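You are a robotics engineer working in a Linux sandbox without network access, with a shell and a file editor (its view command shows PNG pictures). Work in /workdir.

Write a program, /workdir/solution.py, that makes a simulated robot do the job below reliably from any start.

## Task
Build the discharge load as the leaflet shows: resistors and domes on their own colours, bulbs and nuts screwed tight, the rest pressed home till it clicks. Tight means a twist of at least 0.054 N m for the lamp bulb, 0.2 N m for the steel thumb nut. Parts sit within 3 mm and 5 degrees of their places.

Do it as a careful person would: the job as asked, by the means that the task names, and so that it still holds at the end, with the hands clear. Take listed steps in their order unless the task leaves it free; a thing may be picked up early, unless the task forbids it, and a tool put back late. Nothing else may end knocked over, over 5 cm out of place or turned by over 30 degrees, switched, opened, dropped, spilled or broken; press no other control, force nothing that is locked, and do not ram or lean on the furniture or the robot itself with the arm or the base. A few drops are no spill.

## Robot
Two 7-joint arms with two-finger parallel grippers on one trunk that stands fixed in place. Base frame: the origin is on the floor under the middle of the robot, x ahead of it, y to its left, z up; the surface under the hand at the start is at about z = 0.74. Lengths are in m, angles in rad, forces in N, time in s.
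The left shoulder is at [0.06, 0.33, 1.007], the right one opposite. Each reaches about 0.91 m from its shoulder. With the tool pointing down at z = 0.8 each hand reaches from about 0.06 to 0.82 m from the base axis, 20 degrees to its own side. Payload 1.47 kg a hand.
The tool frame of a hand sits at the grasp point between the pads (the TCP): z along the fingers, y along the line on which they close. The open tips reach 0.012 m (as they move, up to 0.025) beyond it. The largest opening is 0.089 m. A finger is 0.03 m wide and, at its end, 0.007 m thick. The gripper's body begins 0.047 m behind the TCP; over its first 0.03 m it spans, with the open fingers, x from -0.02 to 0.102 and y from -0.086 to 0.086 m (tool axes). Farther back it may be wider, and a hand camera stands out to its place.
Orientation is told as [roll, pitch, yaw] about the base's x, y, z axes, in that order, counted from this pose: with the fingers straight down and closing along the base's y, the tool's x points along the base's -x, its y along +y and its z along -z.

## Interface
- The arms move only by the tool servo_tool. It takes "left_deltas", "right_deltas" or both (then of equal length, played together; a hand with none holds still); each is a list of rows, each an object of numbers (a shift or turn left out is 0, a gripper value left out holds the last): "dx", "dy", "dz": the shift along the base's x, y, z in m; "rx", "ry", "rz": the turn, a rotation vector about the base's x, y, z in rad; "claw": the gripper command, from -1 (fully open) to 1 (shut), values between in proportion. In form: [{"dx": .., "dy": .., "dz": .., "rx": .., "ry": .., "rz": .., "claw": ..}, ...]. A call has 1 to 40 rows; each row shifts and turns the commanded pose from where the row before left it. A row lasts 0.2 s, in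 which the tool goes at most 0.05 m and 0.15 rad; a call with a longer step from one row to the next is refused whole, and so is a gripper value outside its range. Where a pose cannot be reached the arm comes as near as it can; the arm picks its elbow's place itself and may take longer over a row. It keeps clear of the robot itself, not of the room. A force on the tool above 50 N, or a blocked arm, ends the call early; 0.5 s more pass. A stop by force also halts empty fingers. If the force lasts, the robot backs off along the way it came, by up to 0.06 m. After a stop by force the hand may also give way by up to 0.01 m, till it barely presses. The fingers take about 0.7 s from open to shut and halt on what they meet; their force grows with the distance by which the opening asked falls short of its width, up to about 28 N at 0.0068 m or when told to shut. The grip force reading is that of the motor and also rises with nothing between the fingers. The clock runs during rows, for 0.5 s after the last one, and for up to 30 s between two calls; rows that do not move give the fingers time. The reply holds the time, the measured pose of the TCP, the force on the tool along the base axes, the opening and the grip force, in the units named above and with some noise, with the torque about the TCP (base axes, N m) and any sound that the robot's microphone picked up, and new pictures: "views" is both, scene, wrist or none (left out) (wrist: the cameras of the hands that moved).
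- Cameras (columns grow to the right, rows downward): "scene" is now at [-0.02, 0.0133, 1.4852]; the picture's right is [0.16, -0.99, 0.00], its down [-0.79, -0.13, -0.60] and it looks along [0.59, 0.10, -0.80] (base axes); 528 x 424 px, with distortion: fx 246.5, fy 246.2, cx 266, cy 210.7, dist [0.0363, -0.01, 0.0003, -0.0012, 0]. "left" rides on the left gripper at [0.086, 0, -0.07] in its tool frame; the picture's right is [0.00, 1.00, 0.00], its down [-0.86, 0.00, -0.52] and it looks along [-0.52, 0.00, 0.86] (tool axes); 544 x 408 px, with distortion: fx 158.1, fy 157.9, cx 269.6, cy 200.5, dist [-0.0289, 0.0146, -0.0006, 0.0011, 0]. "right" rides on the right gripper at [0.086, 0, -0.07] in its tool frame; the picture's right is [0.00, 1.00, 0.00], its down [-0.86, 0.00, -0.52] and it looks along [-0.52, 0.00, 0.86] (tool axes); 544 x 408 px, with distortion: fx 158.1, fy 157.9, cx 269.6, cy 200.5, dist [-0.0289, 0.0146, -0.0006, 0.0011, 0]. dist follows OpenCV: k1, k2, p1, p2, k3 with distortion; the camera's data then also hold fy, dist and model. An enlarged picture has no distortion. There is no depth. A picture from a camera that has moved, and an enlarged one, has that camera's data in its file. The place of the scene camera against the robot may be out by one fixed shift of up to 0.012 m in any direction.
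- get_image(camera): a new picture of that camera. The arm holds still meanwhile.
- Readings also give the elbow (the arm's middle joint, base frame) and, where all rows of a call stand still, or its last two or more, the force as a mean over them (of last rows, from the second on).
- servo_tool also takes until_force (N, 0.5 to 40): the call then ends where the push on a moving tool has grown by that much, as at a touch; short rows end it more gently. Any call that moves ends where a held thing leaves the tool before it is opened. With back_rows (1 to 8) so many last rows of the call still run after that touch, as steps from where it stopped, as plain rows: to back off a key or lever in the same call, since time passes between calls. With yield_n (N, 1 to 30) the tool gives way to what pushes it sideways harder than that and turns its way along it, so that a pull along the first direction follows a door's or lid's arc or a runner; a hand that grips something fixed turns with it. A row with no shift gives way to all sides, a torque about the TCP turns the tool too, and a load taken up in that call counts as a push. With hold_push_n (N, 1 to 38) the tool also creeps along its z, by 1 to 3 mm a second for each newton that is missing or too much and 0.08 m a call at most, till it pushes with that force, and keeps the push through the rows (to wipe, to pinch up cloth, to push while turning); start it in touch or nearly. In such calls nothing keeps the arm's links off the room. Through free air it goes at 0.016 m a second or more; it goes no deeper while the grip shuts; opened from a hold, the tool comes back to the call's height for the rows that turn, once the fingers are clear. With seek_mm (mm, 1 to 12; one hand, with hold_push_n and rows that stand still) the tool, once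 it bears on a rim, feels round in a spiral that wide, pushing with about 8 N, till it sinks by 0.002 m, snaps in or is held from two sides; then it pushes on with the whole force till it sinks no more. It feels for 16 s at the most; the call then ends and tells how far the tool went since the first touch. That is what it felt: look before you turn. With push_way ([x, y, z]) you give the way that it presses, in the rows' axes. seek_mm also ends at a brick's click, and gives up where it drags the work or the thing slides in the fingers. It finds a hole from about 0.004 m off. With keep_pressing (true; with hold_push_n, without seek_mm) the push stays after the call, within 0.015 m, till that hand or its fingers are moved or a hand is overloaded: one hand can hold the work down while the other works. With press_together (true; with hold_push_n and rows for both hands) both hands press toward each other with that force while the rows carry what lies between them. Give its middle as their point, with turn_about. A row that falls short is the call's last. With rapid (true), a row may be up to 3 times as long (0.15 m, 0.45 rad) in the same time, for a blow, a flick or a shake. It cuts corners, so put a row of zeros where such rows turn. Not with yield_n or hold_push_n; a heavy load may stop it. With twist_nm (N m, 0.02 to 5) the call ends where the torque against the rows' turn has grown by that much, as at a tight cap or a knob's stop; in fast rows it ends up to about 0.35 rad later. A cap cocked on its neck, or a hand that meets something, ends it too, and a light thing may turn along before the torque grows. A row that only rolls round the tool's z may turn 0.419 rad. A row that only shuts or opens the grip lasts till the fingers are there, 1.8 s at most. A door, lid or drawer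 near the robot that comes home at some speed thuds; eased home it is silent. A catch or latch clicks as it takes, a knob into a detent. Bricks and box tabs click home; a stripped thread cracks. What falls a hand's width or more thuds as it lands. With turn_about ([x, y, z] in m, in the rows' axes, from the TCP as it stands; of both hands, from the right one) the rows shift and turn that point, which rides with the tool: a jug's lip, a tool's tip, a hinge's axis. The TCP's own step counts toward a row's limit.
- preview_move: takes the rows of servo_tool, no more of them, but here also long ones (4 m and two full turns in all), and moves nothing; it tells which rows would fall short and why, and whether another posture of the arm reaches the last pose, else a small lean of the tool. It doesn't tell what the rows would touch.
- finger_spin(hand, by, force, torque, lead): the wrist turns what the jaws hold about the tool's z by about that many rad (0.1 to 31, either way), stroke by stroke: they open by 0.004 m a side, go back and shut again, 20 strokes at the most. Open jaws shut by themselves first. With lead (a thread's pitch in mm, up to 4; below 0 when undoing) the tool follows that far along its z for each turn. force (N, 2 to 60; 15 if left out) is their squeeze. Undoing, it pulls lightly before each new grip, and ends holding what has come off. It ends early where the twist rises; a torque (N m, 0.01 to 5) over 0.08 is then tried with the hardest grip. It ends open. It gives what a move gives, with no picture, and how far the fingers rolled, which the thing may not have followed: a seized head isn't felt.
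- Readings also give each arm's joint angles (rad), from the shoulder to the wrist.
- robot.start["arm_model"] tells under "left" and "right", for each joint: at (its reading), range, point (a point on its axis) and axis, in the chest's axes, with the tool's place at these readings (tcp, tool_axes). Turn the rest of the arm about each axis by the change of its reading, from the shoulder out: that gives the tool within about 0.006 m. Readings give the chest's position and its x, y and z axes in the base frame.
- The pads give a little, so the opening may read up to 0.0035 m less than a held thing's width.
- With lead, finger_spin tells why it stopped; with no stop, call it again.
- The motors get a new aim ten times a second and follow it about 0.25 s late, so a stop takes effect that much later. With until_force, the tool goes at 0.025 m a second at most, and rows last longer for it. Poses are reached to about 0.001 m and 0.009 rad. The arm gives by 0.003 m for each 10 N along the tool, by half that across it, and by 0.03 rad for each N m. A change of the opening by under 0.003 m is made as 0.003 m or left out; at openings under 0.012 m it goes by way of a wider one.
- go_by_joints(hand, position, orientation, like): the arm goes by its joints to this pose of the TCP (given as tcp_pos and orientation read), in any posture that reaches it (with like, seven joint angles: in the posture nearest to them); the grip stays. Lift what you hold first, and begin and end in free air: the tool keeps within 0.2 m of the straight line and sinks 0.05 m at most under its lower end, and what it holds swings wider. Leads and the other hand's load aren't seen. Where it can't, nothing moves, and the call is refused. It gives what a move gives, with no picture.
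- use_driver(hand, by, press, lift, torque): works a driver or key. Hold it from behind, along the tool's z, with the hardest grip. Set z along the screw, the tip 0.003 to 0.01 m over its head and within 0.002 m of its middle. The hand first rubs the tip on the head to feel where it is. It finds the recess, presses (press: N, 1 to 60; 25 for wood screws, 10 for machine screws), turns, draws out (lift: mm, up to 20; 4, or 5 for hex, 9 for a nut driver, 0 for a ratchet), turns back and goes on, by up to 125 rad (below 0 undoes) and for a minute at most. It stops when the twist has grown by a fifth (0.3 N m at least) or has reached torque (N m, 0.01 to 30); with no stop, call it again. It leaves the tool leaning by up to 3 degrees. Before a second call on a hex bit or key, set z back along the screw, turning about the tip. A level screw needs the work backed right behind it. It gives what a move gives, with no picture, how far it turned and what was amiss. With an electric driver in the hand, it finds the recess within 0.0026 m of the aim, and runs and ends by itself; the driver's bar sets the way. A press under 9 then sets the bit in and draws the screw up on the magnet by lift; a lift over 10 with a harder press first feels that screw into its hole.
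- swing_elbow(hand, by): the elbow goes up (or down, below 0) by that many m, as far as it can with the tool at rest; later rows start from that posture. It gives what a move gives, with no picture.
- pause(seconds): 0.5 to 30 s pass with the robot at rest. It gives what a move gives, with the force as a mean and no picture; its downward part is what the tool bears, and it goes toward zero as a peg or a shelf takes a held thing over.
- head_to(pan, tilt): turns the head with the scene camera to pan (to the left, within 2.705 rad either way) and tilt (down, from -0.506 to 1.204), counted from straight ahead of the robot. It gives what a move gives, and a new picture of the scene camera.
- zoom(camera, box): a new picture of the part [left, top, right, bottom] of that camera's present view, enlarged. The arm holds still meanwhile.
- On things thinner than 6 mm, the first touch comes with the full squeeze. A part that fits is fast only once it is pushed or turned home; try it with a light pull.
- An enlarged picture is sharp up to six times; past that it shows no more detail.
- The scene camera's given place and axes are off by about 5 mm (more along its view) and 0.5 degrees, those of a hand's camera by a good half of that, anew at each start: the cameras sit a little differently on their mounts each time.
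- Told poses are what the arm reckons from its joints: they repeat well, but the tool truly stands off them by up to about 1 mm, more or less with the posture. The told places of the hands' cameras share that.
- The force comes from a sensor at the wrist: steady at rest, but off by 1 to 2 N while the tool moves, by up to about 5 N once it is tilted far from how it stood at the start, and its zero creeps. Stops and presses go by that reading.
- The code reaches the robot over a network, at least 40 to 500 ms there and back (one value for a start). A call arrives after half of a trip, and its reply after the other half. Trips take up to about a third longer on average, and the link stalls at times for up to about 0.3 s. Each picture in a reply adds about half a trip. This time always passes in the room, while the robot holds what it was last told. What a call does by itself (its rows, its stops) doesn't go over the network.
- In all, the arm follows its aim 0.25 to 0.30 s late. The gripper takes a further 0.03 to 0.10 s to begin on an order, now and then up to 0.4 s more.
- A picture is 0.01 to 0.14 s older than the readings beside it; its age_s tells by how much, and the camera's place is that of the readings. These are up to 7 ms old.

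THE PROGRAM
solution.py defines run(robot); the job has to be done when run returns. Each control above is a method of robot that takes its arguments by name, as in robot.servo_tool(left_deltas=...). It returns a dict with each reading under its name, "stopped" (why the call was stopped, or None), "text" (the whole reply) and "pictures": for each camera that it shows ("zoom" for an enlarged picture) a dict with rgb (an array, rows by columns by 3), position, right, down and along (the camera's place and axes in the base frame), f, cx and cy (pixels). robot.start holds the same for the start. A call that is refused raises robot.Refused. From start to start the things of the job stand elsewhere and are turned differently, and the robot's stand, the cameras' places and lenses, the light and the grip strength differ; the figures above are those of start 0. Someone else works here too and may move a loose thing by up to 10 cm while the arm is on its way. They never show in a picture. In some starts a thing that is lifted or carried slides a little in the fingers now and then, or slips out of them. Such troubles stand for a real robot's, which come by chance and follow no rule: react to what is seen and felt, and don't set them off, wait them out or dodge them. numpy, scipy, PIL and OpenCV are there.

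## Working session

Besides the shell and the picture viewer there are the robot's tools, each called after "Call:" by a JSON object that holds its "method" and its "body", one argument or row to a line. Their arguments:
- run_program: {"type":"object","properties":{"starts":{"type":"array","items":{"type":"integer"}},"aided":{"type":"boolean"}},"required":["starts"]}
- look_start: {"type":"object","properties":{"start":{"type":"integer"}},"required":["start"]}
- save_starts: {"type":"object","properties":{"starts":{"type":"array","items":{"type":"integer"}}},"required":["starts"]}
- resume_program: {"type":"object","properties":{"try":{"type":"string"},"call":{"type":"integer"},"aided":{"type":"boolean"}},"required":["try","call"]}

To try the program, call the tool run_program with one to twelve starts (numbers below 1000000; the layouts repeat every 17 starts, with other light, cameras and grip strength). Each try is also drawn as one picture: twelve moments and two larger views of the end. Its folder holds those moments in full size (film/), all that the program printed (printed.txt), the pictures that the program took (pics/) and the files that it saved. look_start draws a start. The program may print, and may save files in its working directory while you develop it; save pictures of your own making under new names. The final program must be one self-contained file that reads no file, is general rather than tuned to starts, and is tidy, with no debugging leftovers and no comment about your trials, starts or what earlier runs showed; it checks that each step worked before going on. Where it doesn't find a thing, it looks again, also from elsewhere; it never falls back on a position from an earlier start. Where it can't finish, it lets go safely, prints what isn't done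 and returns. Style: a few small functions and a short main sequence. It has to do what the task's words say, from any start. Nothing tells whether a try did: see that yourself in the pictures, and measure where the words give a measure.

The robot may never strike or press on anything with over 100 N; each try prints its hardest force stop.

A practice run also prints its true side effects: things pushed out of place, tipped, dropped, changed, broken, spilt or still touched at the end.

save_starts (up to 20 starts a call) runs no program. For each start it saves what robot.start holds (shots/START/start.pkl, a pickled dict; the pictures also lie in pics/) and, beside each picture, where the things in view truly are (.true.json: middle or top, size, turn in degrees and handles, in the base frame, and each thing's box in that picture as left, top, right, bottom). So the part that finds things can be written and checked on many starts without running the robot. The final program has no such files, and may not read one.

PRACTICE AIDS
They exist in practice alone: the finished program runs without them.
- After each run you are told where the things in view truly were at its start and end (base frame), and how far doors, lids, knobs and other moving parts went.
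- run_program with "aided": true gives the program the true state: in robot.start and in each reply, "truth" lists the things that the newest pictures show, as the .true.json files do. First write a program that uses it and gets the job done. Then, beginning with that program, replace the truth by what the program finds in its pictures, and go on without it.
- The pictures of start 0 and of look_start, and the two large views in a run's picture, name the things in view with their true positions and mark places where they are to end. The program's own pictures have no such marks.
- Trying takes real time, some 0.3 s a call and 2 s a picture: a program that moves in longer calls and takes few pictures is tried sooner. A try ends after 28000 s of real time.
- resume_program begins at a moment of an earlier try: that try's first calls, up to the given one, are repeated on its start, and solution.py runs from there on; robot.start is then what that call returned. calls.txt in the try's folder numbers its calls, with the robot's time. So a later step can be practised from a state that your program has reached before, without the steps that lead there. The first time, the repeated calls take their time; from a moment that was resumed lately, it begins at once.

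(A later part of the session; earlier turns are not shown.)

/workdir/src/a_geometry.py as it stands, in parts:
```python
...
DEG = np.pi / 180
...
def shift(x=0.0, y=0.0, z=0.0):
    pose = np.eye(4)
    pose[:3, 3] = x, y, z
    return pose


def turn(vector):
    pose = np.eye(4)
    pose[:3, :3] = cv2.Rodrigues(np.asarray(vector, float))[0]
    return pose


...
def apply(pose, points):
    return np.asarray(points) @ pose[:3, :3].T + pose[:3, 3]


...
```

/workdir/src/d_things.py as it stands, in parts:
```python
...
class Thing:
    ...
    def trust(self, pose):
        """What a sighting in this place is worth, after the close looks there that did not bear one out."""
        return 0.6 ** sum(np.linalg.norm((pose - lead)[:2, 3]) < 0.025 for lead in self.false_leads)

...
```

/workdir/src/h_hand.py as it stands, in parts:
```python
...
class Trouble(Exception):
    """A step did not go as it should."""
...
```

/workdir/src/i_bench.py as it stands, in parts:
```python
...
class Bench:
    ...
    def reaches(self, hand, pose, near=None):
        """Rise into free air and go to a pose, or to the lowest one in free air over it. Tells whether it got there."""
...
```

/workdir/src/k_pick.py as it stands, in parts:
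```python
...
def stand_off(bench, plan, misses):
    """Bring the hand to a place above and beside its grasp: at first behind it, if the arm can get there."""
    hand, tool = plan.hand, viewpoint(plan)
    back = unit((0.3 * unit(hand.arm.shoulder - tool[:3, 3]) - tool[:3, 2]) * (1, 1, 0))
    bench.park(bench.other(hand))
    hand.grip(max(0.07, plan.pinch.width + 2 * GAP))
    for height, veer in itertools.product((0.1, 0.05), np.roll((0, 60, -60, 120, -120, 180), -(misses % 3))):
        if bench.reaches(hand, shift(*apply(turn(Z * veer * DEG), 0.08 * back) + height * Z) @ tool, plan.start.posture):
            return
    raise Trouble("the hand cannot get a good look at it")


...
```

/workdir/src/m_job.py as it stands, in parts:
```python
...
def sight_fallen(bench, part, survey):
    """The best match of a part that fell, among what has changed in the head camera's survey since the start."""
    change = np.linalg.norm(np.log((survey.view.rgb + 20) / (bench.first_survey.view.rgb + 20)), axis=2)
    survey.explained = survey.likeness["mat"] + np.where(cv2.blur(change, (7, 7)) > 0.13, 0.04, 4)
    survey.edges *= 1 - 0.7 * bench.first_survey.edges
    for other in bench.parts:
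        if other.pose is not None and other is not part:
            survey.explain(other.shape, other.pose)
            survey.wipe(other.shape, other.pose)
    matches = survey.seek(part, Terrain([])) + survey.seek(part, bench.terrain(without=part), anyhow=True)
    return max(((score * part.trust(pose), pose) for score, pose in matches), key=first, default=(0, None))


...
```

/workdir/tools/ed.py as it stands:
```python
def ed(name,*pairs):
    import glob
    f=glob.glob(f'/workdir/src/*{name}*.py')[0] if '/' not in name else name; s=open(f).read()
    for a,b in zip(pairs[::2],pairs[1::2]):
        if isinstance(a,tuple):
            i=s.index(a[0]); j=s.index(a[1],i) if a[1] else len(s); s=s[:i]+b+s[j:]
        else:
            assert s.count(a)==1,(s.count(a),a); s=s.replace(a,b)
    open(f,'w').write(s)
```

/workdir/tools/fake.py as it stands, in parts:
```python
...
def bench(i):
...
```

View /workdir/tmp/a.png

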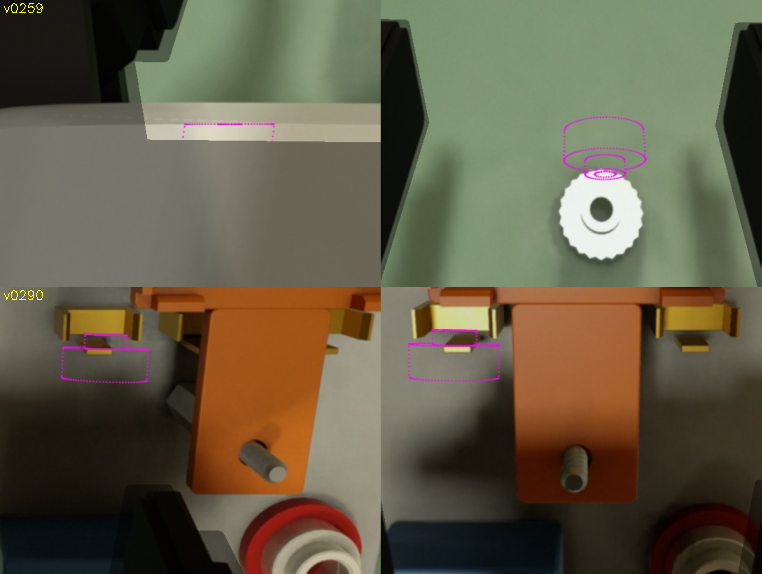

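```bash
cd /workdir && cat > tmp/e1.py <<'E'
exec(open('/workdir/tools/ed.py').read())
ed('k_pick',
("    for height, veer in itertools.product((0.1, 0.05)",'    raise Trouble("the hand cannot get a good look'),
'''    veers = np.roll((0, 60, -60, 120, -120, 180), -(misses % 3))
    for (beside, above), veer in itertools.product(((0.08, 0.1), (0.08, 0.05), (0.04, 0.15)), veers):
        offset = apply(turn(Z * veer * DEG), beside * back) + above * Z
        if offset @ tool[:3, 2] < -0.025 and bench.reaches(hand, shift(*offset) @ tool, plan.start.posture):
            return
''')
ed('m_job',
"    return max(((score * part.trust(pose), pose) for score, pose in matches), key=first, default=(0, None))",
"""    score, pose = max(((score * part.trust(pose), pose) for score, pose in matches), key=first, default=(0, None))
    return score * 0.9 ** len(part.false_leads), pose""")
E
python tmp/e1.py; rm -rf src_dbg; cp -r src src_dbg; cat tools/mk.sh; cat src/b_arm.py src/c_shapes.py src/d_kit.py
```

```text
#!/bin/bash
# tools/mk.sh exp/file.py [state.pkl]
cd /workdir; cat src/*.py exp/dev.py $1 > solution.py
if [ -n "$2" ]; then python -c "
import base64,zlib,sys
print('STATE =',base64.b64encode(zlib.compress(open('$2','rb').read())))" >> solution.py; else echo "STATE = None" >> solution.py; fi
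python -c "import ast;ast.parse(open('solution.py').read())"


# ---------------------------------------------------------------- arm kinematics

class Arm:
    """Joint angles for poses, and where the links are. The link sizes come from the robot's own arm model."""

    def __init__(self, model, chest):
        self.axes, self.points = unit(np.array(model["axis"])), np.array(model["point"]) + chest
        self.tool = shift(*(model["tcp"] + chest))
        self.tool[:3, :3] = Rotation.from_matrix(np.transpose(model["tool_axes"])).as_matrix()
        self.limits = np.array(model["range"])
        upright = self.frames(-np.array([model["at"]]))[0]
        self.axes = np.round([frame[:3, :3] @ axis for frame, axis in zip(upright, self.axes)])
        self.points = np.array([apply(frame, point) for frame, point in zip(upright, self.points)])
        self.tool = upright[6] @ self.tool
        self.shoulder = self.points[1]

    def frames(self, postures):
        """How each link has moved from the posture with all joints at zero."""
        moved, frames = np.eye(4), []
        for axis, point, angles in zip(self.axes, self.points, np.transpose(postures)):
            joint = np.tile(np.eye(4), (len(angles), 1, 1))
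            joint[:, :3, :3] = Rotation.from_rotvec(np.outer(angles, axis)).as_matrix()
            joint[:, :3, 3] = point - joint[:, :3, :3] @ point
            moved = moved @ joint
            frames.append(moved)
        return np.stack(frames, 1)

    def postures(self, pose, margin=0.06):
        """The postures that reach a pose, found in closed form for a sweep of the last joint."""
        last = np.arange(self.limits[6, 0] + margin, self.limits[6, 1] - margin, 0.03)
        hand = pose @ inverse(self.tool) @ self.frames(np.outer(-last, np.eye(7)[6]))[:, 6]
        reach = hand[:, :3, :3] @ self.points[5] + hand[:, :3, 3] - self.shoulder
        upper, lower = self.points[3] - self.shoulder, self.points[5] - self.points[3]
        with np.errstate(invalid="ignore"):
            bend = np.arccos((np.sum(reach ** 2, 1) - upper @ upper - lower @ lower)
                             / (2 * np.linalg.norm(upper) * np.linalg.norm(lower)))
            elbow = bend + np.arctan2(upper[0], upper[2]) - np.arctan2(lower[0], lower[2])
            slope = np.arctan2(upper[0] + lower[0] * np.cos(elbow) + lower[2] * np.sin(elbow),
                               upper[2] - lower[0] * np.sin(elbow) + lower[2] * np.cos(elbow))
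            line, pitch_axis, lean = unit(reach), hand[:, :3, 1], (elbow - slope)[:, None]
            along = np.sum(line * pitch_axis, 1, keepdims=True)
            across = unit(pitch_axis - along * line)
            share = -along / np.sqrt(1 - along ** 2) / np.tan(lean)
            rest = np.sqrt(1 - share ** 2) * np.cross(across, line)
        found = []
        for inward in (share * across + rest, share * across - rest):
            hinge = np.cross(line, inward)
            forearm = line * np.cos(lean) + inward * np.sin(lean)
            upper_arm = line * np.cos(slope)[:, None] - inward * np.sin(slope)[:, None]
            for side in (1, -1):
                swivel = side * unit(np.cross(Z, upper_arm))
                chain = [Y, Z, swivel, upper_arm, hinge, forearm, pitch_axis, hand[:, :3, 2]]
                angles = [np.arctan2(np.sum(np.cross(a, b) * axis, 1), np.sum(a * b, 1))
                          for a, axis, b in zip(chain, chain[1:], chain[2:])]
                found.append(np.column_stack([np.transpose(angles) * self.axes[:6].sum(1), last]))
        found = np.concatenate(found)
        return found[np.all((found >= self.limits[:, 0] + margin) & (found <= self.limits[:, 1] - margin), 1)]


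# ---------------------------------------------------------------- shapes made of convex solids

def box(colour, size, heights, at=(0, 0), corner=0.0):
    """An upright box; sizes in mm."""
    sweep = np.linspace(0, np.pi / 2, 5 if corner else 1)
    arc = np.array(size) / 2 - corner + corner * np.column_stack([np.cos(sweep), np.sin(sweep)])
    return colour, np.array([(at[0] + sx * x, at[1] + sy * y, z)
                             for x, y in arc for sx in (-1, 1) for sy in (-1, 1) for z in heights])


def bevelled(colour, size, heights, bevel):
    """An upright box with all its edges taken off."""
    (length, width), (low, high) = size, heights
    return colour, np.vstack([box(colour, (length - 2 * x, width - 2 * y), (low + z, high - z))[1]
                              for x, y, z in bevel * (1 - np.eye(3))])


def lathe(colour, profile, at=(0, 0), sides=28):
    """An upright round solid from (radius, height) pairs in mm."""
    sweep = np.arange(sides) * 2 * np.pi / sides
    return colour, np.array([(at[0] + r * np.cos(a), at[1] + r * np.sin(a), z) for r, z in profile for a in sweep])


def rod(colour, radius, heights, at=(0, 0), sides=28):
    return lathe(colour, [(radius, z) for z in heights], at, sides)


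def along_y(solid):
    return solid[0], solid[1][:, [0, 2, 1]]


def flat(height):
    """The heights of a mark or a hole drawn on a face."""
    return height - 0.02, height + 0.02


def thinned(rows, most):
    return rows[np.linspace(0, len(rows) - 1, most).astype(int)] if len(rows) > most else rows


class Shape:
    """Coloured convex solids, with points sampled on their faces and edges. A later solid covers an earlier one.

    What lies less than `relief` mm under a face still shows.
    """

    def __init__(self, solids, step=1.5, relief=0.1):
        self.relief = np.float32(relief * MM)
        self.colours = [colour for colour, _ in solids]
        self.hulls = [ConvexHull(points * MM) for _, points in solids]
        planes = [np.unique(hull.equations.round(7), axis=0) for hull in self.hulls]
        self.planes = np.concatenate(planes).astype(np.float32)
        self.firsts = np.cumsum([0] + [len(p) for p in planes[:-1]])
        self.corners = np.concatenate([hull.points for hull in self.hulls])
        self.radius = np.linalg.norm(self.corners, axis=1).max()
        self.edges = self.exposed([self.edge_samples(hull, step * MM) for hull in self.hulls])
        self.faces = self.exposed([self.face_samples(hull, 1.5 * step * MM) for hull in self.hulls], covered=True)
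        self.colour = self.colours[0]
        self.thickness, self.girth, _ = np.sort(np.ptp(self.corners, axis=0))
        self.mean_section = ConvexHull(self.corners).area / 4

    @staticmethod
    def edge_samples(hull, step):
        """Rows of point, direction and the normals of the two faces that meet there."""
        rows = []
        for face, (corners, others) in enumerate(zip(hull.simplices, hull.neighbors)):
            for k, other in enumerate(others):
                first, second = hull.equations[[face, other], :3]
                a, b = hull.points[np.delete(corners, k)]
                length = np.linalg.norm(b - a)
                if other > face and first @ second < 0.9999 and length > 0.3 * MM:
                    count = int(np.ceil(length / step))
                    rows += [[*(a + (b - a) * (i + 0.5) / count), *(b - a) / length, *first, *second]
                             for i in range(count)]
        return np.array(rows)

    @staticmethod
    def face_samples(hull, step):
        """Rows of point and normal, evenly spread."""
        a, b, c = hull.points[hull.simplices].transpose(1, 0, 2)
        areas = np.cumsum(np.linalg.norm(np.cross(b - a, c - a), axis=1)) / 2
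        face = np.searchsorted(areas, np.arange(0, areas[-1], step ** 2))
        u, v = np.sort(np.outer(np.arange(len(face)) + 1, [0.75488, 0.56984]) % 1).T[..., None]
        return np.hstack([a[face] * u + b[face] * (v - u) + c[face] * (1 - v), hull.equations[face, :3]])

    def exposed(self, samples, covered=False):
        """The samples that lie inside no other solid, each with the number of its solid in the last column."""
        kept = []
        for number, rows in enumerate(samples):
            depth = self.distances(rows[:, :3])
            hidden = (depth < -self.relief).any(1) | (covered & (depth[:, number + 1:] < 0.05 * MM).any(1))
            kept.append(np.column_stack([rows, np.full(len(rows), number)])[~hidden])
        return np.concatenate(kept)

    def distances(self, points):
        """How far each point is outside each solid, at least; below zero inside."""
        beyond = np.float32(points) @ self.planes[:, :3].T + self.planes[:, 3]
        return np.maximum.reduceat(beyond, self.firsts, axis=1)

    def hides(self, points, eye):
        """Which points the shape hides from the eye."""
        beyond = np.float32(points) @ self.planes[:, :3].T + (self.planes[:, 3] + self.relief)
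        rate = np.float32(eye - points) @ self.planes[:, :3].T
        with np.errstate(divide="ignore", invalid="ignore"):
            crossing = -beyond / rate
        enters = np.maximum.reduceat(np.where(rate < 0, crossing, 0), self.firsts, axis=1)
        leaves = np.minimum.reduceat(np.where(rate >= 0, crossing, 1), self.firsts, axis=1)
        return (enters < leaves).any(1)

    def outline(self, eye, most=3000):
        """The samples of the edges that show from the eye: silhouettes and sharp creases."""
        sight = eye - self.edges[:, :3]
        first, second = (np.sum(self.edges[:, k:k + 3] * sight, 1) > 0 for k in (6, 9))
        sharp = np.sum(self.edges[:, 6:9] * self.edges[:, 9:12], 1) < 0.3
        edges = thinned(self.edges[(first != second) | (first & sharp)], most)
        return edges[~self.hides(edges[:, :3], eye)]

    def surface(self, eye, most):
        """The samples of the faces that show from the eye, thinned out where they are seen at a slant."""
        facing = np.sum(self.faces[:, 3:6] * unit(eye - self.faces[:, :3]), 1)
        faces = thinned(self.faces[facing > 0.1 + 0.9 * (np.arange(len(facing)) * 0.618 % 1)], most)
        return faces[~self.hides(faces[:, :3], eye)]


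# ---------------------------------------------------------------- the kit, in mm; each part stands as it is fitted

PAIR = (-1, 1)
CORNERS = list(itertools.product(PAIR, PAIR))


def cartridge(colour, radius, length, cap):
    body = rod(colour, radius - 0.3, (1 - length / 2, length / 2 - 1))
    caps = [rod("steel", radius, (s * (length / 2 - cap), s * length / 2)) for s in PAIR]
    return Shape([along_y(solid) for solid in (body, *caps)])


def dome(colour):
    return Shape([lathe(colour, [(18.4, -29), (17.9, 26.6), (14.5, 29)]), rod("shade", 16.2, flat(-29))])


def clips(colour, at, span, gap, stop, heights):
    """The two clips and end stops that hold a cartridge."""
    foot, floor, top, stop_top = heights
    x, y = at
    return [*[box(colour, (1.4, 8), (foot, top), (x + s * (gap / 2 + 0.7), y + t * span / 2)) for s, t in CORNERS],
            *[box(colour, (gap, 8), (foot, floor), (x, y + s * span / 2)) for s in PAIR],
            *[box(colour, (8, 1.4), (foot, stop_top), (x, y + s * stop)) for s in PAIR]]


def relay_socket(colour, heights, x, y):
    return [box(colour, (32, 34), heights, (x, y)), *[box(None, (2, 24), flat(heights[1]), (x + s * 8, y)) for s in PAIR]]


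def plug_socket(colour, heights, x, y):
    return [box(colour, (16, 38), heights, (x, y), 3),
            *[rod(None, 2.25, flat(heights[1]), (x, y + s * 9.5), 12) for s in PAIR]]


def lamp_socket(colour, at):
    return [rod(colour, 20, (22, 28), at), rod("white", 15, (28, 36.4), at), rod("white", 10.9, (36.4, 43.2), at),
            rod(None, 7.3, flat(43.2), at)]


BOARD = Shape([
    box("grey", (149, 369), (0, 22)),
    *[box("steel", (22, 23), (0, 3), (s * 85.5, t * 150)) for s, t in CORNERS],
    *[rod("steel", 4.5, (3, 5.5), (s * 86, t * 150), 12) for s, t in CORNERS],
    *[box(colour, (19, 12), (6, 16), (84, y)) for colour, y in (("red", 40), ("black", 10))],
    *[box(colour, (22, 52), flat(22), (x, 85.1)) for colour, x in (("green", 34), ("brown", 0), ("blue", -34))],
    *[solid for x in (34, 0, -34) for solid in clips("brass", (x, 85.1), 88, 21, 52.2, (22, 29.8, 41, 38.7))],
    *[rod("steel", 7, (22, 67), (0, y), 6) for y in (13, 157.2)],
    *[rod("steel", 3, (67, 86), (0, y), 12) for y in (13, 157.2)],
    *lamp_socket("red", (44, -42)), *lamp_socket("green", (44, -98)), *relay_socket("white", (22, 35), 44, -156),
    *plug_socket("black", (22, 39.2), -12, -150), *plug_socket("black", (22, 39.2), -50, -150),
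    box("black", (51, 60), (22, 29), (-34, -62)),
    *[solid for x in (-19, -49) for solid in clips("brass", (x, -62), 39, 17, 27.6, (29, 33, 42, 36.5))],
], step=2.5)
PLINTH = Shape([box("grey", (147, 367), (0, 21))], step=20)
SMALL_RACK = Shape([
    box("wood", (124, 124), (0, 7.6)),
    *[solid for x in (-42, 0, 42) for solid in clips("wood", (x, 0), 92, 19.5, 52.2, (7.6, 12, 22, 22))],
], step=2.5)
LARGE_RACK = Shape([
    box("wood", (136, 210), (0, 7.6)),
    *[solid for x in (-25, 25) for solid in clips("wood", (x, 68.5), 42, 15.6, 28.3, (7.6, 12, 20, 19))],
    *[solid for x in (-31, 31) for solid in (rod("wood", 12, (7.6, 20.5), (x, 0)), rod(None, 7.3, flat(20.5), (x, 0)))],
    *relay_socket("wood", (7.6, 20.5), 44, -68.3),
    *plug_socket("wood", (7.6, 24.5), -6, -68.3), *plug_socket("wood", (7.6, 24.5), -48, -68.3),
], step=2.5)
STAND = Shape([box("wood", (72, 110), (0, 5)), *[box("wood", (72, 7.5), (5, 16), (0, s * 46)) for s in PAIR],
               *[box("wood", (18, 7.5), (16, 22), (s * 27, t * 46)) for s, t in CORNERS]], step=2.5)
LEAFLET = Shape([("white", np.array([(x, s * 212, z) for x, z in ((-29, -50), (123, 214), (136, -50)) for s in PAIR]))],
                step=6)
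FUSE = cartridge("white", 7.05, 50.6, 9.7)
BULB = Shape([lathe("white", [(6.7, -7.5), (11, 1), (11, 17.5), (9.9, 22), (7, 25), (2.5, 26.4)]),
              lathe("steel", [(2.5, -25), (6.6, -22.3), (6.6, -7.5)])], step=1.2)
PLUG = Shape([bevelled("yellow", (13, 32), (-4, 20), 1.1),
              *[rod("steel", 1.9, (-19.8, -4), (0, s * 9.5), 12) for s in PAIR]], step=1.2)
RELAY = Shape([bevelled("black", (28, 28), (-8.5, 20.5), 0.7), box("steel", (4, 22), flat(20.5)),
               *[box("brass", (0.8, 4.6), (-20.4, -8.5), (s * 8, t * 8)) for s, t in CORNERS]], step=1.2)
NUT = Shape([rod("steel", 12.3, (-2.5, 6.5)), rod("steel", 6, (-6.5, -2.5)),
             *[rod("shade", 3.2, flat(s * 6.5), sides=12) for s in PAIR]], step=1.2)
COVER = Shape([box("sky", (57.2, 66.1), (-16, 16)), box(None, (52.2, 61.2), flat(-16))], step=2)
FAN = Shape([box("black", (60, 60), (-12.5, 12.5), corner=3), rod("white", 9.6, flat(5))], step=2, relief=8)
GUARD = Shape([lathe("white", [(29.5, -2), (29.5, 7), (28.5, 8)]), rod(None, 27, (-8, -2)),
               *[rod("grey", radius, flat(8)) for radius in (25, 21.1, 18.9, 16.1, 13.9, 11.1, 8.9)],
               rod("white", 6, flat(8))])
BRIDGE = Shape([
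    box("orange", (68, 68), (-5.5, -1.2)), *[box("orange", (30, 50), (-5.5, -1.2), (0, s * 59)) for s in PAIR],
    rod(None, 26, flat(-1.2)), *[rod(None, 3.7, flat(-1.2), (0, s * 72), 12) for s in PAIR],
    *[box("orange", size, (-1.2, 5.3), (s * x, t * y)) for s, t in CORNERS
      for size, x, y in (((3.4, 11), 32.3, 24.6), ((11, 3.4), 24.6, 32.3))],
], step=2)
```

```bash
cd /workdir && cat src/e_view.py src/f_find.py; cat tools/b.py
```

```text
# ---------------------------------------------------------------- pictures and edge fitting

MAT = np.float32([129, 150, 117])


def is_mat(rgb):
    red, green, blue = np.moveaxis(np.float32(rgb), -1, 0)
    return (green > 1.06 * red) & (green < 1.4 * red) & (green > 1.05 * blue) & (green > 40)


class View:
    """An undistorted picture with the pose of its camera."""

    def __init__(self, rgb, pose, focal, centre):
        self.rgb = cv2.GaussianBlur(np.float32(rgb), (0, 0), 0.8)
        self.pose, self.focal, self.centre = pose, focal, np.array(centre)
        self.size = np.array(self.rgb.shape[1::-1])
        red, green, blue = np.moveaxis(self.rgb * MAT[1] / MAT, 2, 0)
        self.tones = np.dstack([(red + green + blue) / 6, 1.5 * (red - green), blue - green])
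        self.open = np.ones(self.rgb.shape[:2], np.uint8)
        self.screens = []

    @property
    def eye(self):
        return self.pose[:3, 3]

    def project(self, points):
        local = (points - self.eye) @ self.pose[:3, :3]
        return self.centre + self.focal * local[..., :2] / np.maximum(local[..., 2:], 1e-3)

    def on_level(self, pixels, height):
        """The points at this height that show at the pixels."""
        rays = (np.asarray(pixels) - self.centre) / self.focal @ self.pose[:3, :2].T + self.pose[:3, 2]
        return self.eye + rays * (height - self.eye[2]) / np.minimum(rays[..., 2:], -1e-3)

    def covered(self, corners, border):
        """The pixels that a convex solid covers, with a border of this width."""
        polygon = cv2.convexHull(np.int32(self.project(corners)))
        inside = cv2.fillConvexPoly(np.zeros_like(self.open), polygon, 1)
        return cv2.polylines(inside, [polygon], True, 1, border).view(bool)

    def blank(self, corners, border):
        self.open[self.covered(corners, border)] = 0

    def holds(self, points):
        """Which points lie in the open part of the picture."""
        pixels = self.project(points)
        inside = np.all((pixels > 3) & (pixels < self.size - 4), axis=1)
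        inside[inside] = self.open[tuple(np.int64(pixels[inside]).T[::-1])]
        return inside

    def share_shown(self, thing, screens=()):
        return self.shows(apply(thing.pose, thinned(thing.shape.faces[:, :3], 200)), more=screens).mean()

    def shows(self, points, own=None, more=()):
        """Which points lie in the picture and behind none of the screens (shapes with their poses) but their own."""
        shown = self.holds(points)
        for shape, pose in (*self.screens, *more):
            if shape is not own and shown.any():
                back = inverse(pose)
                shown[shown] = ~shape.hides(apply(back, points[shown]), apply(back, self.eye))
        return shown

    def outline(self, shape, pose, most=3000):
        """The visible edge points in the shape's own frame, with the edges' normals in the picture."""
        edges = shape.outline(apply(inverse(pose), self.eye), most)
        edges = edges[self.shows(apply(pose, edges[:, :3]), shape)]
        way = self.project(apply(pose, edges[:, :3] + edges[:, 3:6] * 1e-4)) - self.project(apply(pose, edges[:, :3]))
        return edges[:, :3], unit(way)[:, ::-1] * (1, -1)

    def find_edges(self, pixels, normals, reach):
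        """How far along each normal the nearest clear edge is, and how clear it is (0 to 1)."""
        steps = np.arange(-np.ceil(reach) - 2, np.ceil(reach) + 3)
        line = pixels[:, None] + steps[:, None] * normals[:, None]
        aside = normals[:, None, ::-1] * (1, -1)
        before, tones, after = (sample(self.tones, line + k * aside) for k in (-1.5, 0, 1.5))
        tones = (before + tones + after) / 3
        across = np.linalg.norm(tones[:, 2:] - tones[:, :-2], axis=2) / 2
        lengthwise = np.linalg.norm(after - before, axis=2)[:, 2:-2] / 3
        low, middle, high = across[:, :-2], across[:, 1:-1], across[:, 2:]
        contrast = np.maximum(middle - 1.5 * lengthwise, 0) / (0.6 + 0.02 * tones[:, 2:-2, 0])
        clear = (middle >= low) * (middle > high) * contrast ** 2 / (1 + contrast ** 2)
        best = np.arange(len(pixels)), np.argmax(clear * contrast ** 0.3 / (1 + (steps[2:-2] / reach) ** 2), axis=1)
        between = (high - low)[best] / np.maximum(2 * (2 * middle - low - high)[best], 1e-6)
        return steps[2:-2][best[1]] + np.clip(between, -0.5, 0.5), clear[best]


def camera_pose(picture):
    pose = shift(*picture["position"])
    pose[:3, :3] = Rotation.from_matrix(np.transpose([picture[axis] for axis in ("right", "down", "along")])).as_matrix()
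    return pose


def view_of(picture, pose, gain=1.0):
    return View(picture["rgb"] * gain, pose, picture["f"], (picture["cx"], picture["cy"]))


def lens_of(picture):
    """A camera's focal length, centre and size, and its colour cast, judged by the mat just ahead of the robot."""
    view = view_of(picture, camera_pose(picture))
    ahead = np.array([(x, y, TABLE) for x in np.arange(0.3, 0.5, 0.01) for y in np.arange(-0.4, 0.45, 0.01)])
    mat = sample(view.rgb, view.project(ahead[None, view.holds(ahead)]))
    return view.focal, view.centre, view.size, np.median(mat, axis=(0, 1)) / MAT


def enlarged(robot, camera, lens, aim, correction):
    """A new, enlarged view, with its colours scaled so that the mat always looks the same.

    The aim gives its middle (right, down) and half its height, all at unit distance.
    """
    focal, centre, size, cast = lens
    half = size / 2 * np.clip(2 * aim[2] * focal / size[1], 1 / 6, 0.9)
    middle = np.clip(centre + np.multiply(focal, aim[:2]), half + 1, size - half - 1)
    picture = robot.zoom(camera=camera, box=np.r_[middle - half, middle + half].tolist())["pictures"]["zoom"]
    pixels = picture["rgb"][::4, ::4]
    if len(mat := pixels[is_mat(pixels / cast)]) > 400:
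        cast = np.percentile(mat, 70, axis=0) / MAT
    return view_of(picture, camera_pose(picture) @ correction, 1 / cast)


def sample(image, pixels):
    pixels = np.float32(pixels)
    return cv2.remap(image, pixels[..., 0], pixels[..., 1], cv2.INTER_LINEAR, borderMode=cv2.BORDER_REPLICATE)


def nudge(values):
    """The small motion given by three shifts and three turns."""
    return shift(*values[:3]) @ turn(values[3:6])


def fit_edges(sightings, spread, reaches=(4, 3, 2, 1.2, 0.8, 0.6)):
    """Find the values that lay outlines on the edges in the pictures.

    sightings(values) lists (view, shape, pose); spread is how far from zero each value may be; reaches is how far
    edges are sought in each round, in mm. Returns the values and the share of each outline that lies on an edge.
    """
    spread = np.asarray(spread, float)
    values = np.zeros(len(spread))
    for reach in reaches:
        varied = [sightings((values + 1e-3 * step) * spread) for step in np.eye(len(spread))]
        slopes, gaps, weights, shares = [np.zeros((0, len(spread)))], [[]], [[]], []
        for k, (view, shape, pose) in enumerate(sightings(values * spread)):
            points, normals = view.outline(shape, pose)
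            if len(points) < 8:
                shares.append(0.0)
                continue
            pixels = view.project(apply(pose, points))
            scale = view.focal * MM / np.linalg.norm(apply(pose, points.mean(0)) - view.eye)
            width = max(reach * scale, 2.0)
            gap, clear = view.find_edges(pixels, normals, width)
            moves = np.array([view.project(apply(other[k][2], points)) - pixels for other in varied])
            slopes.append(np.sum(moves * normals, 2).T * 1e3 / width)
            gaps.append(gap / width)
            weights.append(clear)
            shares.append(np.mean(clear * np.exp(-(gap / max(0.6 * scale, 1.2)) ** 2)))
        slopes, gaps, weights = np.concatenate(slopes), np.concatenate(gaps), np.concatenate(weights)
        change = np.zeros(len(spread))
        for tolerance in (0.8, 0.5, 0.35, 0.35):
            trust = weights / (1 + ((gaps - slopes @ change) / tolerance) ** 2) ** 2
            change = np.linalg.solve(slopes.T * trust @ slopes + np.eye(len(spread)), slopes.T @ (trust * gaps) - values)
        values = values + change
    return values * spread, np.array(shares)


def fit_pose(views, shape, pose, spread, reaches):
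    """The pose nearby that fits the views best, and the share of its outlines that lies on edges."""
    values, shares = fit_edges(lambda values: [(view, shape, nudged(pose, values)) for view in views], spread, reaches)
    return nudged(pose, values), shares.prod() ** (1 / len(views))


# ---------------------------------------------------------------- finding things by colour and outline

# For each colour: how it looks beside the mat, and the spread of log(red / green) and of log(blue / green).
PALETTE = {
    "mat": (MAT, 0.05, 0.08), "grey": ((170, 163, 145), 0.05, 0.06), "white": ((205, 194, 170), 0.05, 0.07),
    "steel": ((125, 122, 100), 0.09, 0.1), "black": ((20, 20, 16), 0.12, 0.12), "shade": ((45, 40, 33), 0.6, 0.4),
    "red": ((164, 23, 11), 0.4, 0.2), "green": ((40, 112, 44), 0.3, 0.25), "brown": ((122, 66, 37), 0.17, 0.15),
    "blue": ((56, 84, 136), 0.17, 0.15), "sky": ((80, 125, 165), 0.1, 0.09), "yellow": ((205, 168, 18), 0.07, 0.45),
    "orange": ((223, 110, 22), 0.09, 0.25), "wood": ((170, 120, 65), 0.08, 0.15), "brass": ((160, 115, 30), 0.1, 0.35),
}
DIRECTIONS = 8


def overhead(views, low, high, pixel):
    """The pictures of one camera joined into one that looks straight down at a part of the table."""
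    eye = views[0].eye
    xs, ys = np.meshgrid(np.arange(high[0], low[0], -pixel), np.arange(high[1], low[1], -pixel), indexing="ij")
    ground = np.dstack([xs, ys, np.full(xs.shape, TABLE)])
    total, weights = MAT * 1e-6, 1e-6
    for view in views:
        pixels = view.project(ground)
        weight = np.clip(np.minimum(pixels, view.size - 1 - pixels).min(2), 0, 30) * sample(view.open, pixels)
        total, weights = total + weight[..., None] * sample(view.rgb, pixels), weights + weight[..., None]
    joined = View(total / weights, shift(*eye) @ turn(Z * np.pi / 2) @ DOWN, (eye[2] - TABLE) / pixel,
                  (high - eye[:2])[::-1] / pixel)
    joined.open = np.uint8(weights[..., 0] > 1)
    return joined


def colour_features(rgb):
    red, green, blue = np.log(np.moveaxis(np.float32(rgb), -1, 0) + 8)
    return red - green, blue - green, np.maximum(np.maximum(red, green), blue)


def directions(normals):
    return np.int64(np.round(np.arctan2(normals[:, 1], normals[:, 0]) / np.pi * DIRECTIONS)) % DIRECTIONS


class Survey:
    """A view from above, sorted into edges and colours, in which things are rated and sought."""

    def __init__(self, view):
        self.view, self.pixel = view, (view.eye[2] - TABLE) / view.focal
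        right, down = (cv2.Sobel(view.tones, cv2.CV_32F, k, 1 - k, scale=1 / 8) for k in (1, 0))
        slopes = np.float32([np.linalg.norm(right * np.cos(a) + down * np.sin(a), axis=2)
                             for a in np.float32(np.arange(DIRECTIONS) * np.pi / DIRECTIONS)])
        contrast = np.maximum(slopes - 1.5 * np.roll(slopes, DIRECTIONS // 2, 0), 0) / (0.6 + 0.02 * view.tones[..., 0])
        self.edges = np.array([cv2.dilate(c ** 2 / (1 + c ** 2), np.ones((3, 3))) for c in contrast])
        features, self.likeness = colour_features(view.rgb), {}
        for name, (rgb, red_spread, blue_spread) in PALETTE.items():
            red, blue, light = (seen - known for seen, known in zip(features, colour_features(rgb)))
            light = light / np.where((light < 0) | (name in ("steel", "black")), np.float32(0.6), np.float32(0.3))
            self.likeness[name] = (1 + ((red / red_spread) ** 2 + (blue / blue_spread) ** 2 + light ** 2) / 8) ** -4
        self.explained = self.likeness["mat"] + 0.04

    def wipe(self, shape, pose):
        """Discount the edges that this thing accounts for."""
        points, normals = self.view.outline(shape, pose)
        for (column, row), way in zip(np.int64(self.view.project(apply(pose, points)) + 0.5), directions(normals)):
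            self.edges[(way + np.arange(-1, 2)) % DIRECTIONS, row - 3:row + 4, column - 3:column + 4] *= 0.6

    def explain(self, shape, pose, weight=6):
        """Discount the colours that this thing accounts for."""
        for colour, hull in zip(shape.colours, shape.hulls):
            if colour:
                inside = self.view.covered(apply(pose, hull.points), 5)
                self.explained[inside] += weight * self.likeness[colour][inside]

    def rate(self, shape, pose, reach=0.0, stride=1):
        """The best match (0 to 1) of the shape within reach of the pose, and the pose that gives it."""
        view = self.view
        pixel = (pose[:3, 3] - view.eye) @ view.pose[:3, 2] / view.focal
        points, normals = view.outline(shape, pose, 200)
        faces = shape.surface(apply(inverse(pose), view.eye), 200)
        faces = faces[view.shows(apply(pose, faces[:, :3]), shape)]
        if min(len(points), len(faces)) < 12:
            return 0.0, pose
        steps = np.arange(-(count := int(reach / pixel / stride)), count + 1) * stride
        moves = np.add.outer(steps * view.size[0], steps).reshape(-1, 1)

        def places(rows):
            return moves + np.int64(np.round(view.project(apply(pose, rows[:, :3])))) @ (1, view.size[0])

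        edges = self.edges.take(places(points) + directions(normals) * self.explained.size, mode="clip").mean(1)
        colours, total, weights = np.array(shape.colours)[faces[:, -1].astype(int)], 0, 1e-6
        for colour in set(colours) - {None}:
            pixels = places(faces[colours == colour])
            likeness, weight = self.likeness[colour].take(pixels, mode="clip"), pixels.shape[1] ** 0.7
            total += weight * np.mean(likeness / (likeness + self.explained.take(pixels, mode="clip")), axis=1)
            weights += weight
        area = cv2.contourArea(cv2.convexHull(np.float32(view.project(apply(pose, points))))) * pixel ** 2
        scores = total / weights * (0.1 + 0.9 * edges ** 2) * min(1, area / (0.8 * shape.mean_section))
        down, right = divmod(scores.argmax(), len(steps))
        return scores.max(), shift(*view.pose[:3, :2] @ steps[[right, down]] * pixel) @ pose

    def seeds(self, colour, size, count):
        """The pixels around which most of this colour is not yet accounted for."""
        evidence = self.likeness[colour] / (self.likeness[colour] + self.explained) * self.view.open
        width = max(3, int(size / self.pixel / 3))
        density = cv2.blur(cv2.blur(evidence[::3, ::3] ** 2, (width, width)), (width // 2 + 1, width // 2 + 1))
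        for _ in range(count):
            _, peak, _, place = cv2.minMaxLoc(density)
            if peak > 0.12:
                cv2.circle(density, place, width, 0, -1)
                yield 3 * np.array(place)

    def settle(self, shape, pose):
        """The best match close to a rough pose, and the pose that gives it."""
        reach = 5 * MM + 0.06 * shape.radius
        pose = max((self.rate(shape, swung(pose, k * DEG), reach, 2) for k in (0, -2, 2, -4, 4, -6, 6)), key=first)[1]
        tilt = 0.002 / shape.radius
        fitted = fit_pose([self.view], shape, pose, (4 * MM, 4 * MM, 0, tilt, tilt, 6 * DEG), (4, 3, 2, 1))[0]
        return max(self.rate(shape, pose, MM), self.rate(shape, fitted), key=first)

    def seek(self, thing, ground, anyhow=False):
        """The best matches of the thing, each with its pose: on the ground at rest, or else turned any way."""
        shape, view, found = thing.shape, self.view, []
        for pixel in self.seeds(shape.colour, shape.girth, 6 if anyhow else 10):
            sight = view.on_level(pixel, TABLE + np.arange(110, 0, -4)[:, None] * MM)
            places = sight[list({np.argmax(ground.clearance(sight, margin) < shape.thickness / 2 + 4 * MM)
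                                 for margin in (0, 12 * anyhow)})]
            if anyhow:
                poses = [shift(*place) @ way for place in places for way in thing.tumbles()]
            else:
                lift = ground.under(places[0], 0) - TABLE
                poses = [shift(*view.on_level(pixel, rest[2, 3] + lift)[:2], lift) @ rest for rest in thing.rests()]
            rough = [self.rate(shape, pose, 0.5 * shape.radius + 3 * MM, 2 + int(shape.radius / self.pixel / 50))
                     for pose in poses]
            found += [self.settle(shape, pose) for score, pose in sorted(rough, key=first)[-6 if anyhow else -2:]
                      if score > 0.08]
        return found
"""brief: one line per attempt"""
import sys,re,glob
f=glob.glob(f'/workdir/runs/{sys.argv[1]}*/notes.txt')[0]; lo=int(sys.argv[2]) if len(sys.argv)>2 else 0; hi=int(sys.argv[3]) if len(sys.argv)>3 else 1e9
out=''
for l in open(f):
    m=re.match(r'\[(\d+)\] (.*)',l)
    if not m: out+='\n'+l[:150].rstrip(); continue
    c,t=int(m[1]),re.sub(' +',' ',m[2]).replace('[ ','[')
    if not lo<=c<=hi: continue
    if t.startswith('====='): out+=f'\n{c} {t[6:]}:'
    elif t.startswith('plan'):
        m=re.search(r'(seat|aside|push|look) (\S+) (\w) w(\d+)\S* tilt (\S+)',t); out+=f' {m[1]}{m[2]}{m[3]}' if m else ' NONE'
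    elif t.startswith('refined'):
        v=[float(x) for x in re.findall(r'\[(.*?)\]',t)[1].split()]; d=re.search(r'd=\[(.*?)\]',t)
        out+=f' R{max(v[0],v[2]):.2f}'+(f'/d{sum(float(x)**2 for x in d[1].split())**.5:.0f}' if d else '')
    elif t.startswith('TROUBLE'): out+=' !'+t[8:40]
    elif t.startswith('search'): out+=f' S{float(t.split()[-1]):.2f}'
    elif t.startswith('inspect'): v=re.findall(r'\[(.*?)\] (\S+)',t)[0]; out+=f' I{v[0].split()[2]}/{float(v[1]):.2f}'
    elif t.startswith('touch'): out+=' t'+re.findall(r'\[(.*?)\]',t)[0].split()[2]
    elif t.startswith('seek'): out+=' sk'
    elif t.startswith('top press'): out+=' TP'
    elif t.startswith('spin'): out+=' sp'
    elif t.startswith('heard'): out+=' *'+t.split(' ',2)[2][:12]
    elif t.startswith('NO WAY'): out+=' nw'
    elif t.startswith('REFUSED'): out+=' rf'
    elif t.startswith('SHORT'): out+=' short'
    elif t.startswith('stopped') and 'twist' not in t and 'sank' not in t and 'click' not in t: out+=' ['+t.split(':')[-1][:40]+']'
    elif t.startswith('real') or t.startswith('STEP'): out+='\n'+t[:80]
print(out)
```

```bash
cd /workdir && diff -rq src src_dbg; grep -n "[^.]note(\|show(\|desc(\|p6(\|[^.]where(\|save(\|[^a-z]tr(\|\br = \|return r$\|res=\|torque\b.*self\|;" src/*.py | grep -v '"""' | cut -c1-110; awk 'length>120{print FILENAME": "FNR": "length}' src/*.py | tr '\n' ' '
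```

```text
src/d_kit.py:3:# ---------------------------------------------------------------- the kit, in mm; each part st
src/e_view.py:136:    sightings(values) lists (view, shape, pose); spread is how far from zero each value may 
src/h_hand.py:31:    def note(self, reply):
src/h_hand.py:32:        position, orientation, self.posture, self.force, self.torque, self.width = (
src/i_bench.py:113:        note('NO WAY', cost, p6(pose))
src/i_bench.py:212:        note('board seen', p6(pose), share)
src/i_bench.py:223:        values = least_squares(misses, np.zeros(12)).x; res=misses(values).std()*5
src/i_bench.py:225:        note('aligned', p6(self.board.pose), p6(nudge(values[6:] * camera_spread)), res)
src/j_grasp.py:202:    note('plan', part.name, desc(plan))
src/k_pick.py:53:    note('refined', part.name, p6(pose), np.array([*flat[:2], *best[:2], part.score, raised[0
src/k_pick.py:123:    note('at grasp', p6(inverse(tool) @ hand.pose), hand.posture, plan.start.posture)
src/k_pick.py:131:    note('width', hand.width, plan.pinch.width)
src/l_fit.py:48:    note('aside', [(round(c,1), p6(s.part)[:2].round().tolist()) for c, s in options])
src/l_fit.py:68:    note('inhand', np.r_[slide[:3]/MM,slide[3:]/DEG].round(1), share, fits[0][1], tr(hand.pose
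src/l_fit.py:79:    note('board', p6(inverse(bench.board.pose) @ pose), share)
src/l_fit.py:100:    r = hand.glide(home, shift(*-(force + 4) * give) @ home, step=2.5 * MM, until_force=force
src/l_fit.py:102:        note('EASE', hand.force)
src/l_fit.py:104:    return r
src/l_fit.py:109:    entry, hand.clicked = hand.load.entry, False; seat = goal @ hand.hold
src/l_fit.py:114:    r = hand.glide(shift(z=entry + 3 * MM) @ goal, shift(z=-3 * MM) @ goal, step=2 * MM, unti
src/l_fit.py:117:    felt = hand.play([{}] * 3, hold_push_n=8, push_way=[0, 0, -1], seek_mm=3); where('seek', 
src/l_fit.py:126:        goal = shift(*aside * MM * way) @ line_up(bench, hand, stance, as_grasped); save(benc
src/l_fit.py:129:                r = press(hand, (hand.pose - goal)[2, 3], 20); where('press', hand, goal @ ha
src/l_fit.py:149:    note('inspect', p6(inverse(seat) @ pose), share, tr(pose)); show([view], [(part.shape, po
src/l_fit.py:175:        reply = hand.note(hand.robot.finger_spin(hand=hand.name, by=by, torque=twist, lead=pi
src/l_fit.py:192:        seat, proud = inspect(bench, hand, part); save(bench)
src/l_fit.py:199:            hand.grip(opening); hand.hold = inverse(stance.tool) @ stance.part
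src/l_fit.py:200:            r = hand.glide(shift(z=0.02) @ touch, touch, until_force=5); where('above', hand,
src/l_fit.py:204:                r = press(hand, proud + (hand.pose - touch)[2, 3], 32 + 4 * tries); where('to
src/m_job.py:42:        best = max(best, sighting, key=first); note('search', sighting[1] is not None and p6(s
src/m_job.py:56:                save(bench); note('=====', part.name, bench.parts.index(part))
src/m_job.py:68:                troubles[part] = trouble; note('TROUBLE', trouble)
src/m_job.py:70:        raise Trouble("; ".join(left))
src/d_kit.py: 29: 122 src/d_things.py: 101: 123 src/d_things.py: 103: 124 src/d_things.py: 119: 122 src/e_view.py: 92: 121 src/e_view.py: 162: 121 src/g_terrain.py: 14: 122 src/h_hand.py: 11: 121 src/h_hand.py: 86: 121 src/i_bench.py: 80: 122 src/i_bench.py: 188: 127 src/i_bench.py: 194: 124 src/j_grasp.py: 31: 122 src/j_grasp.py: 126: 121 src/j_grasp.py: 136: 137 src/j_grasp.py: 157: 124 src/k_pick.py: 27: 121 src/k_pick.py: 52: 134 src/k_pick.py: 53: 151 src/l_fit.py: 17: 123 src/l_fit.py: 63: 121 src/l_fit.py: 65: 127 src/l_fit.py: 68: 161 src/l_fit.py: 114: 134 src/l_fit.py: 144: 129 src/l_fit.py: 145: 131 src/l_fit.py: 159: 123 src/l_fit.py: 162: 122 src/l_fit.py: 166: 129 src/l_fit.py: 175: 172 src/m_job.py: 42: 126 src/m_job.py: 69: 123 
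```

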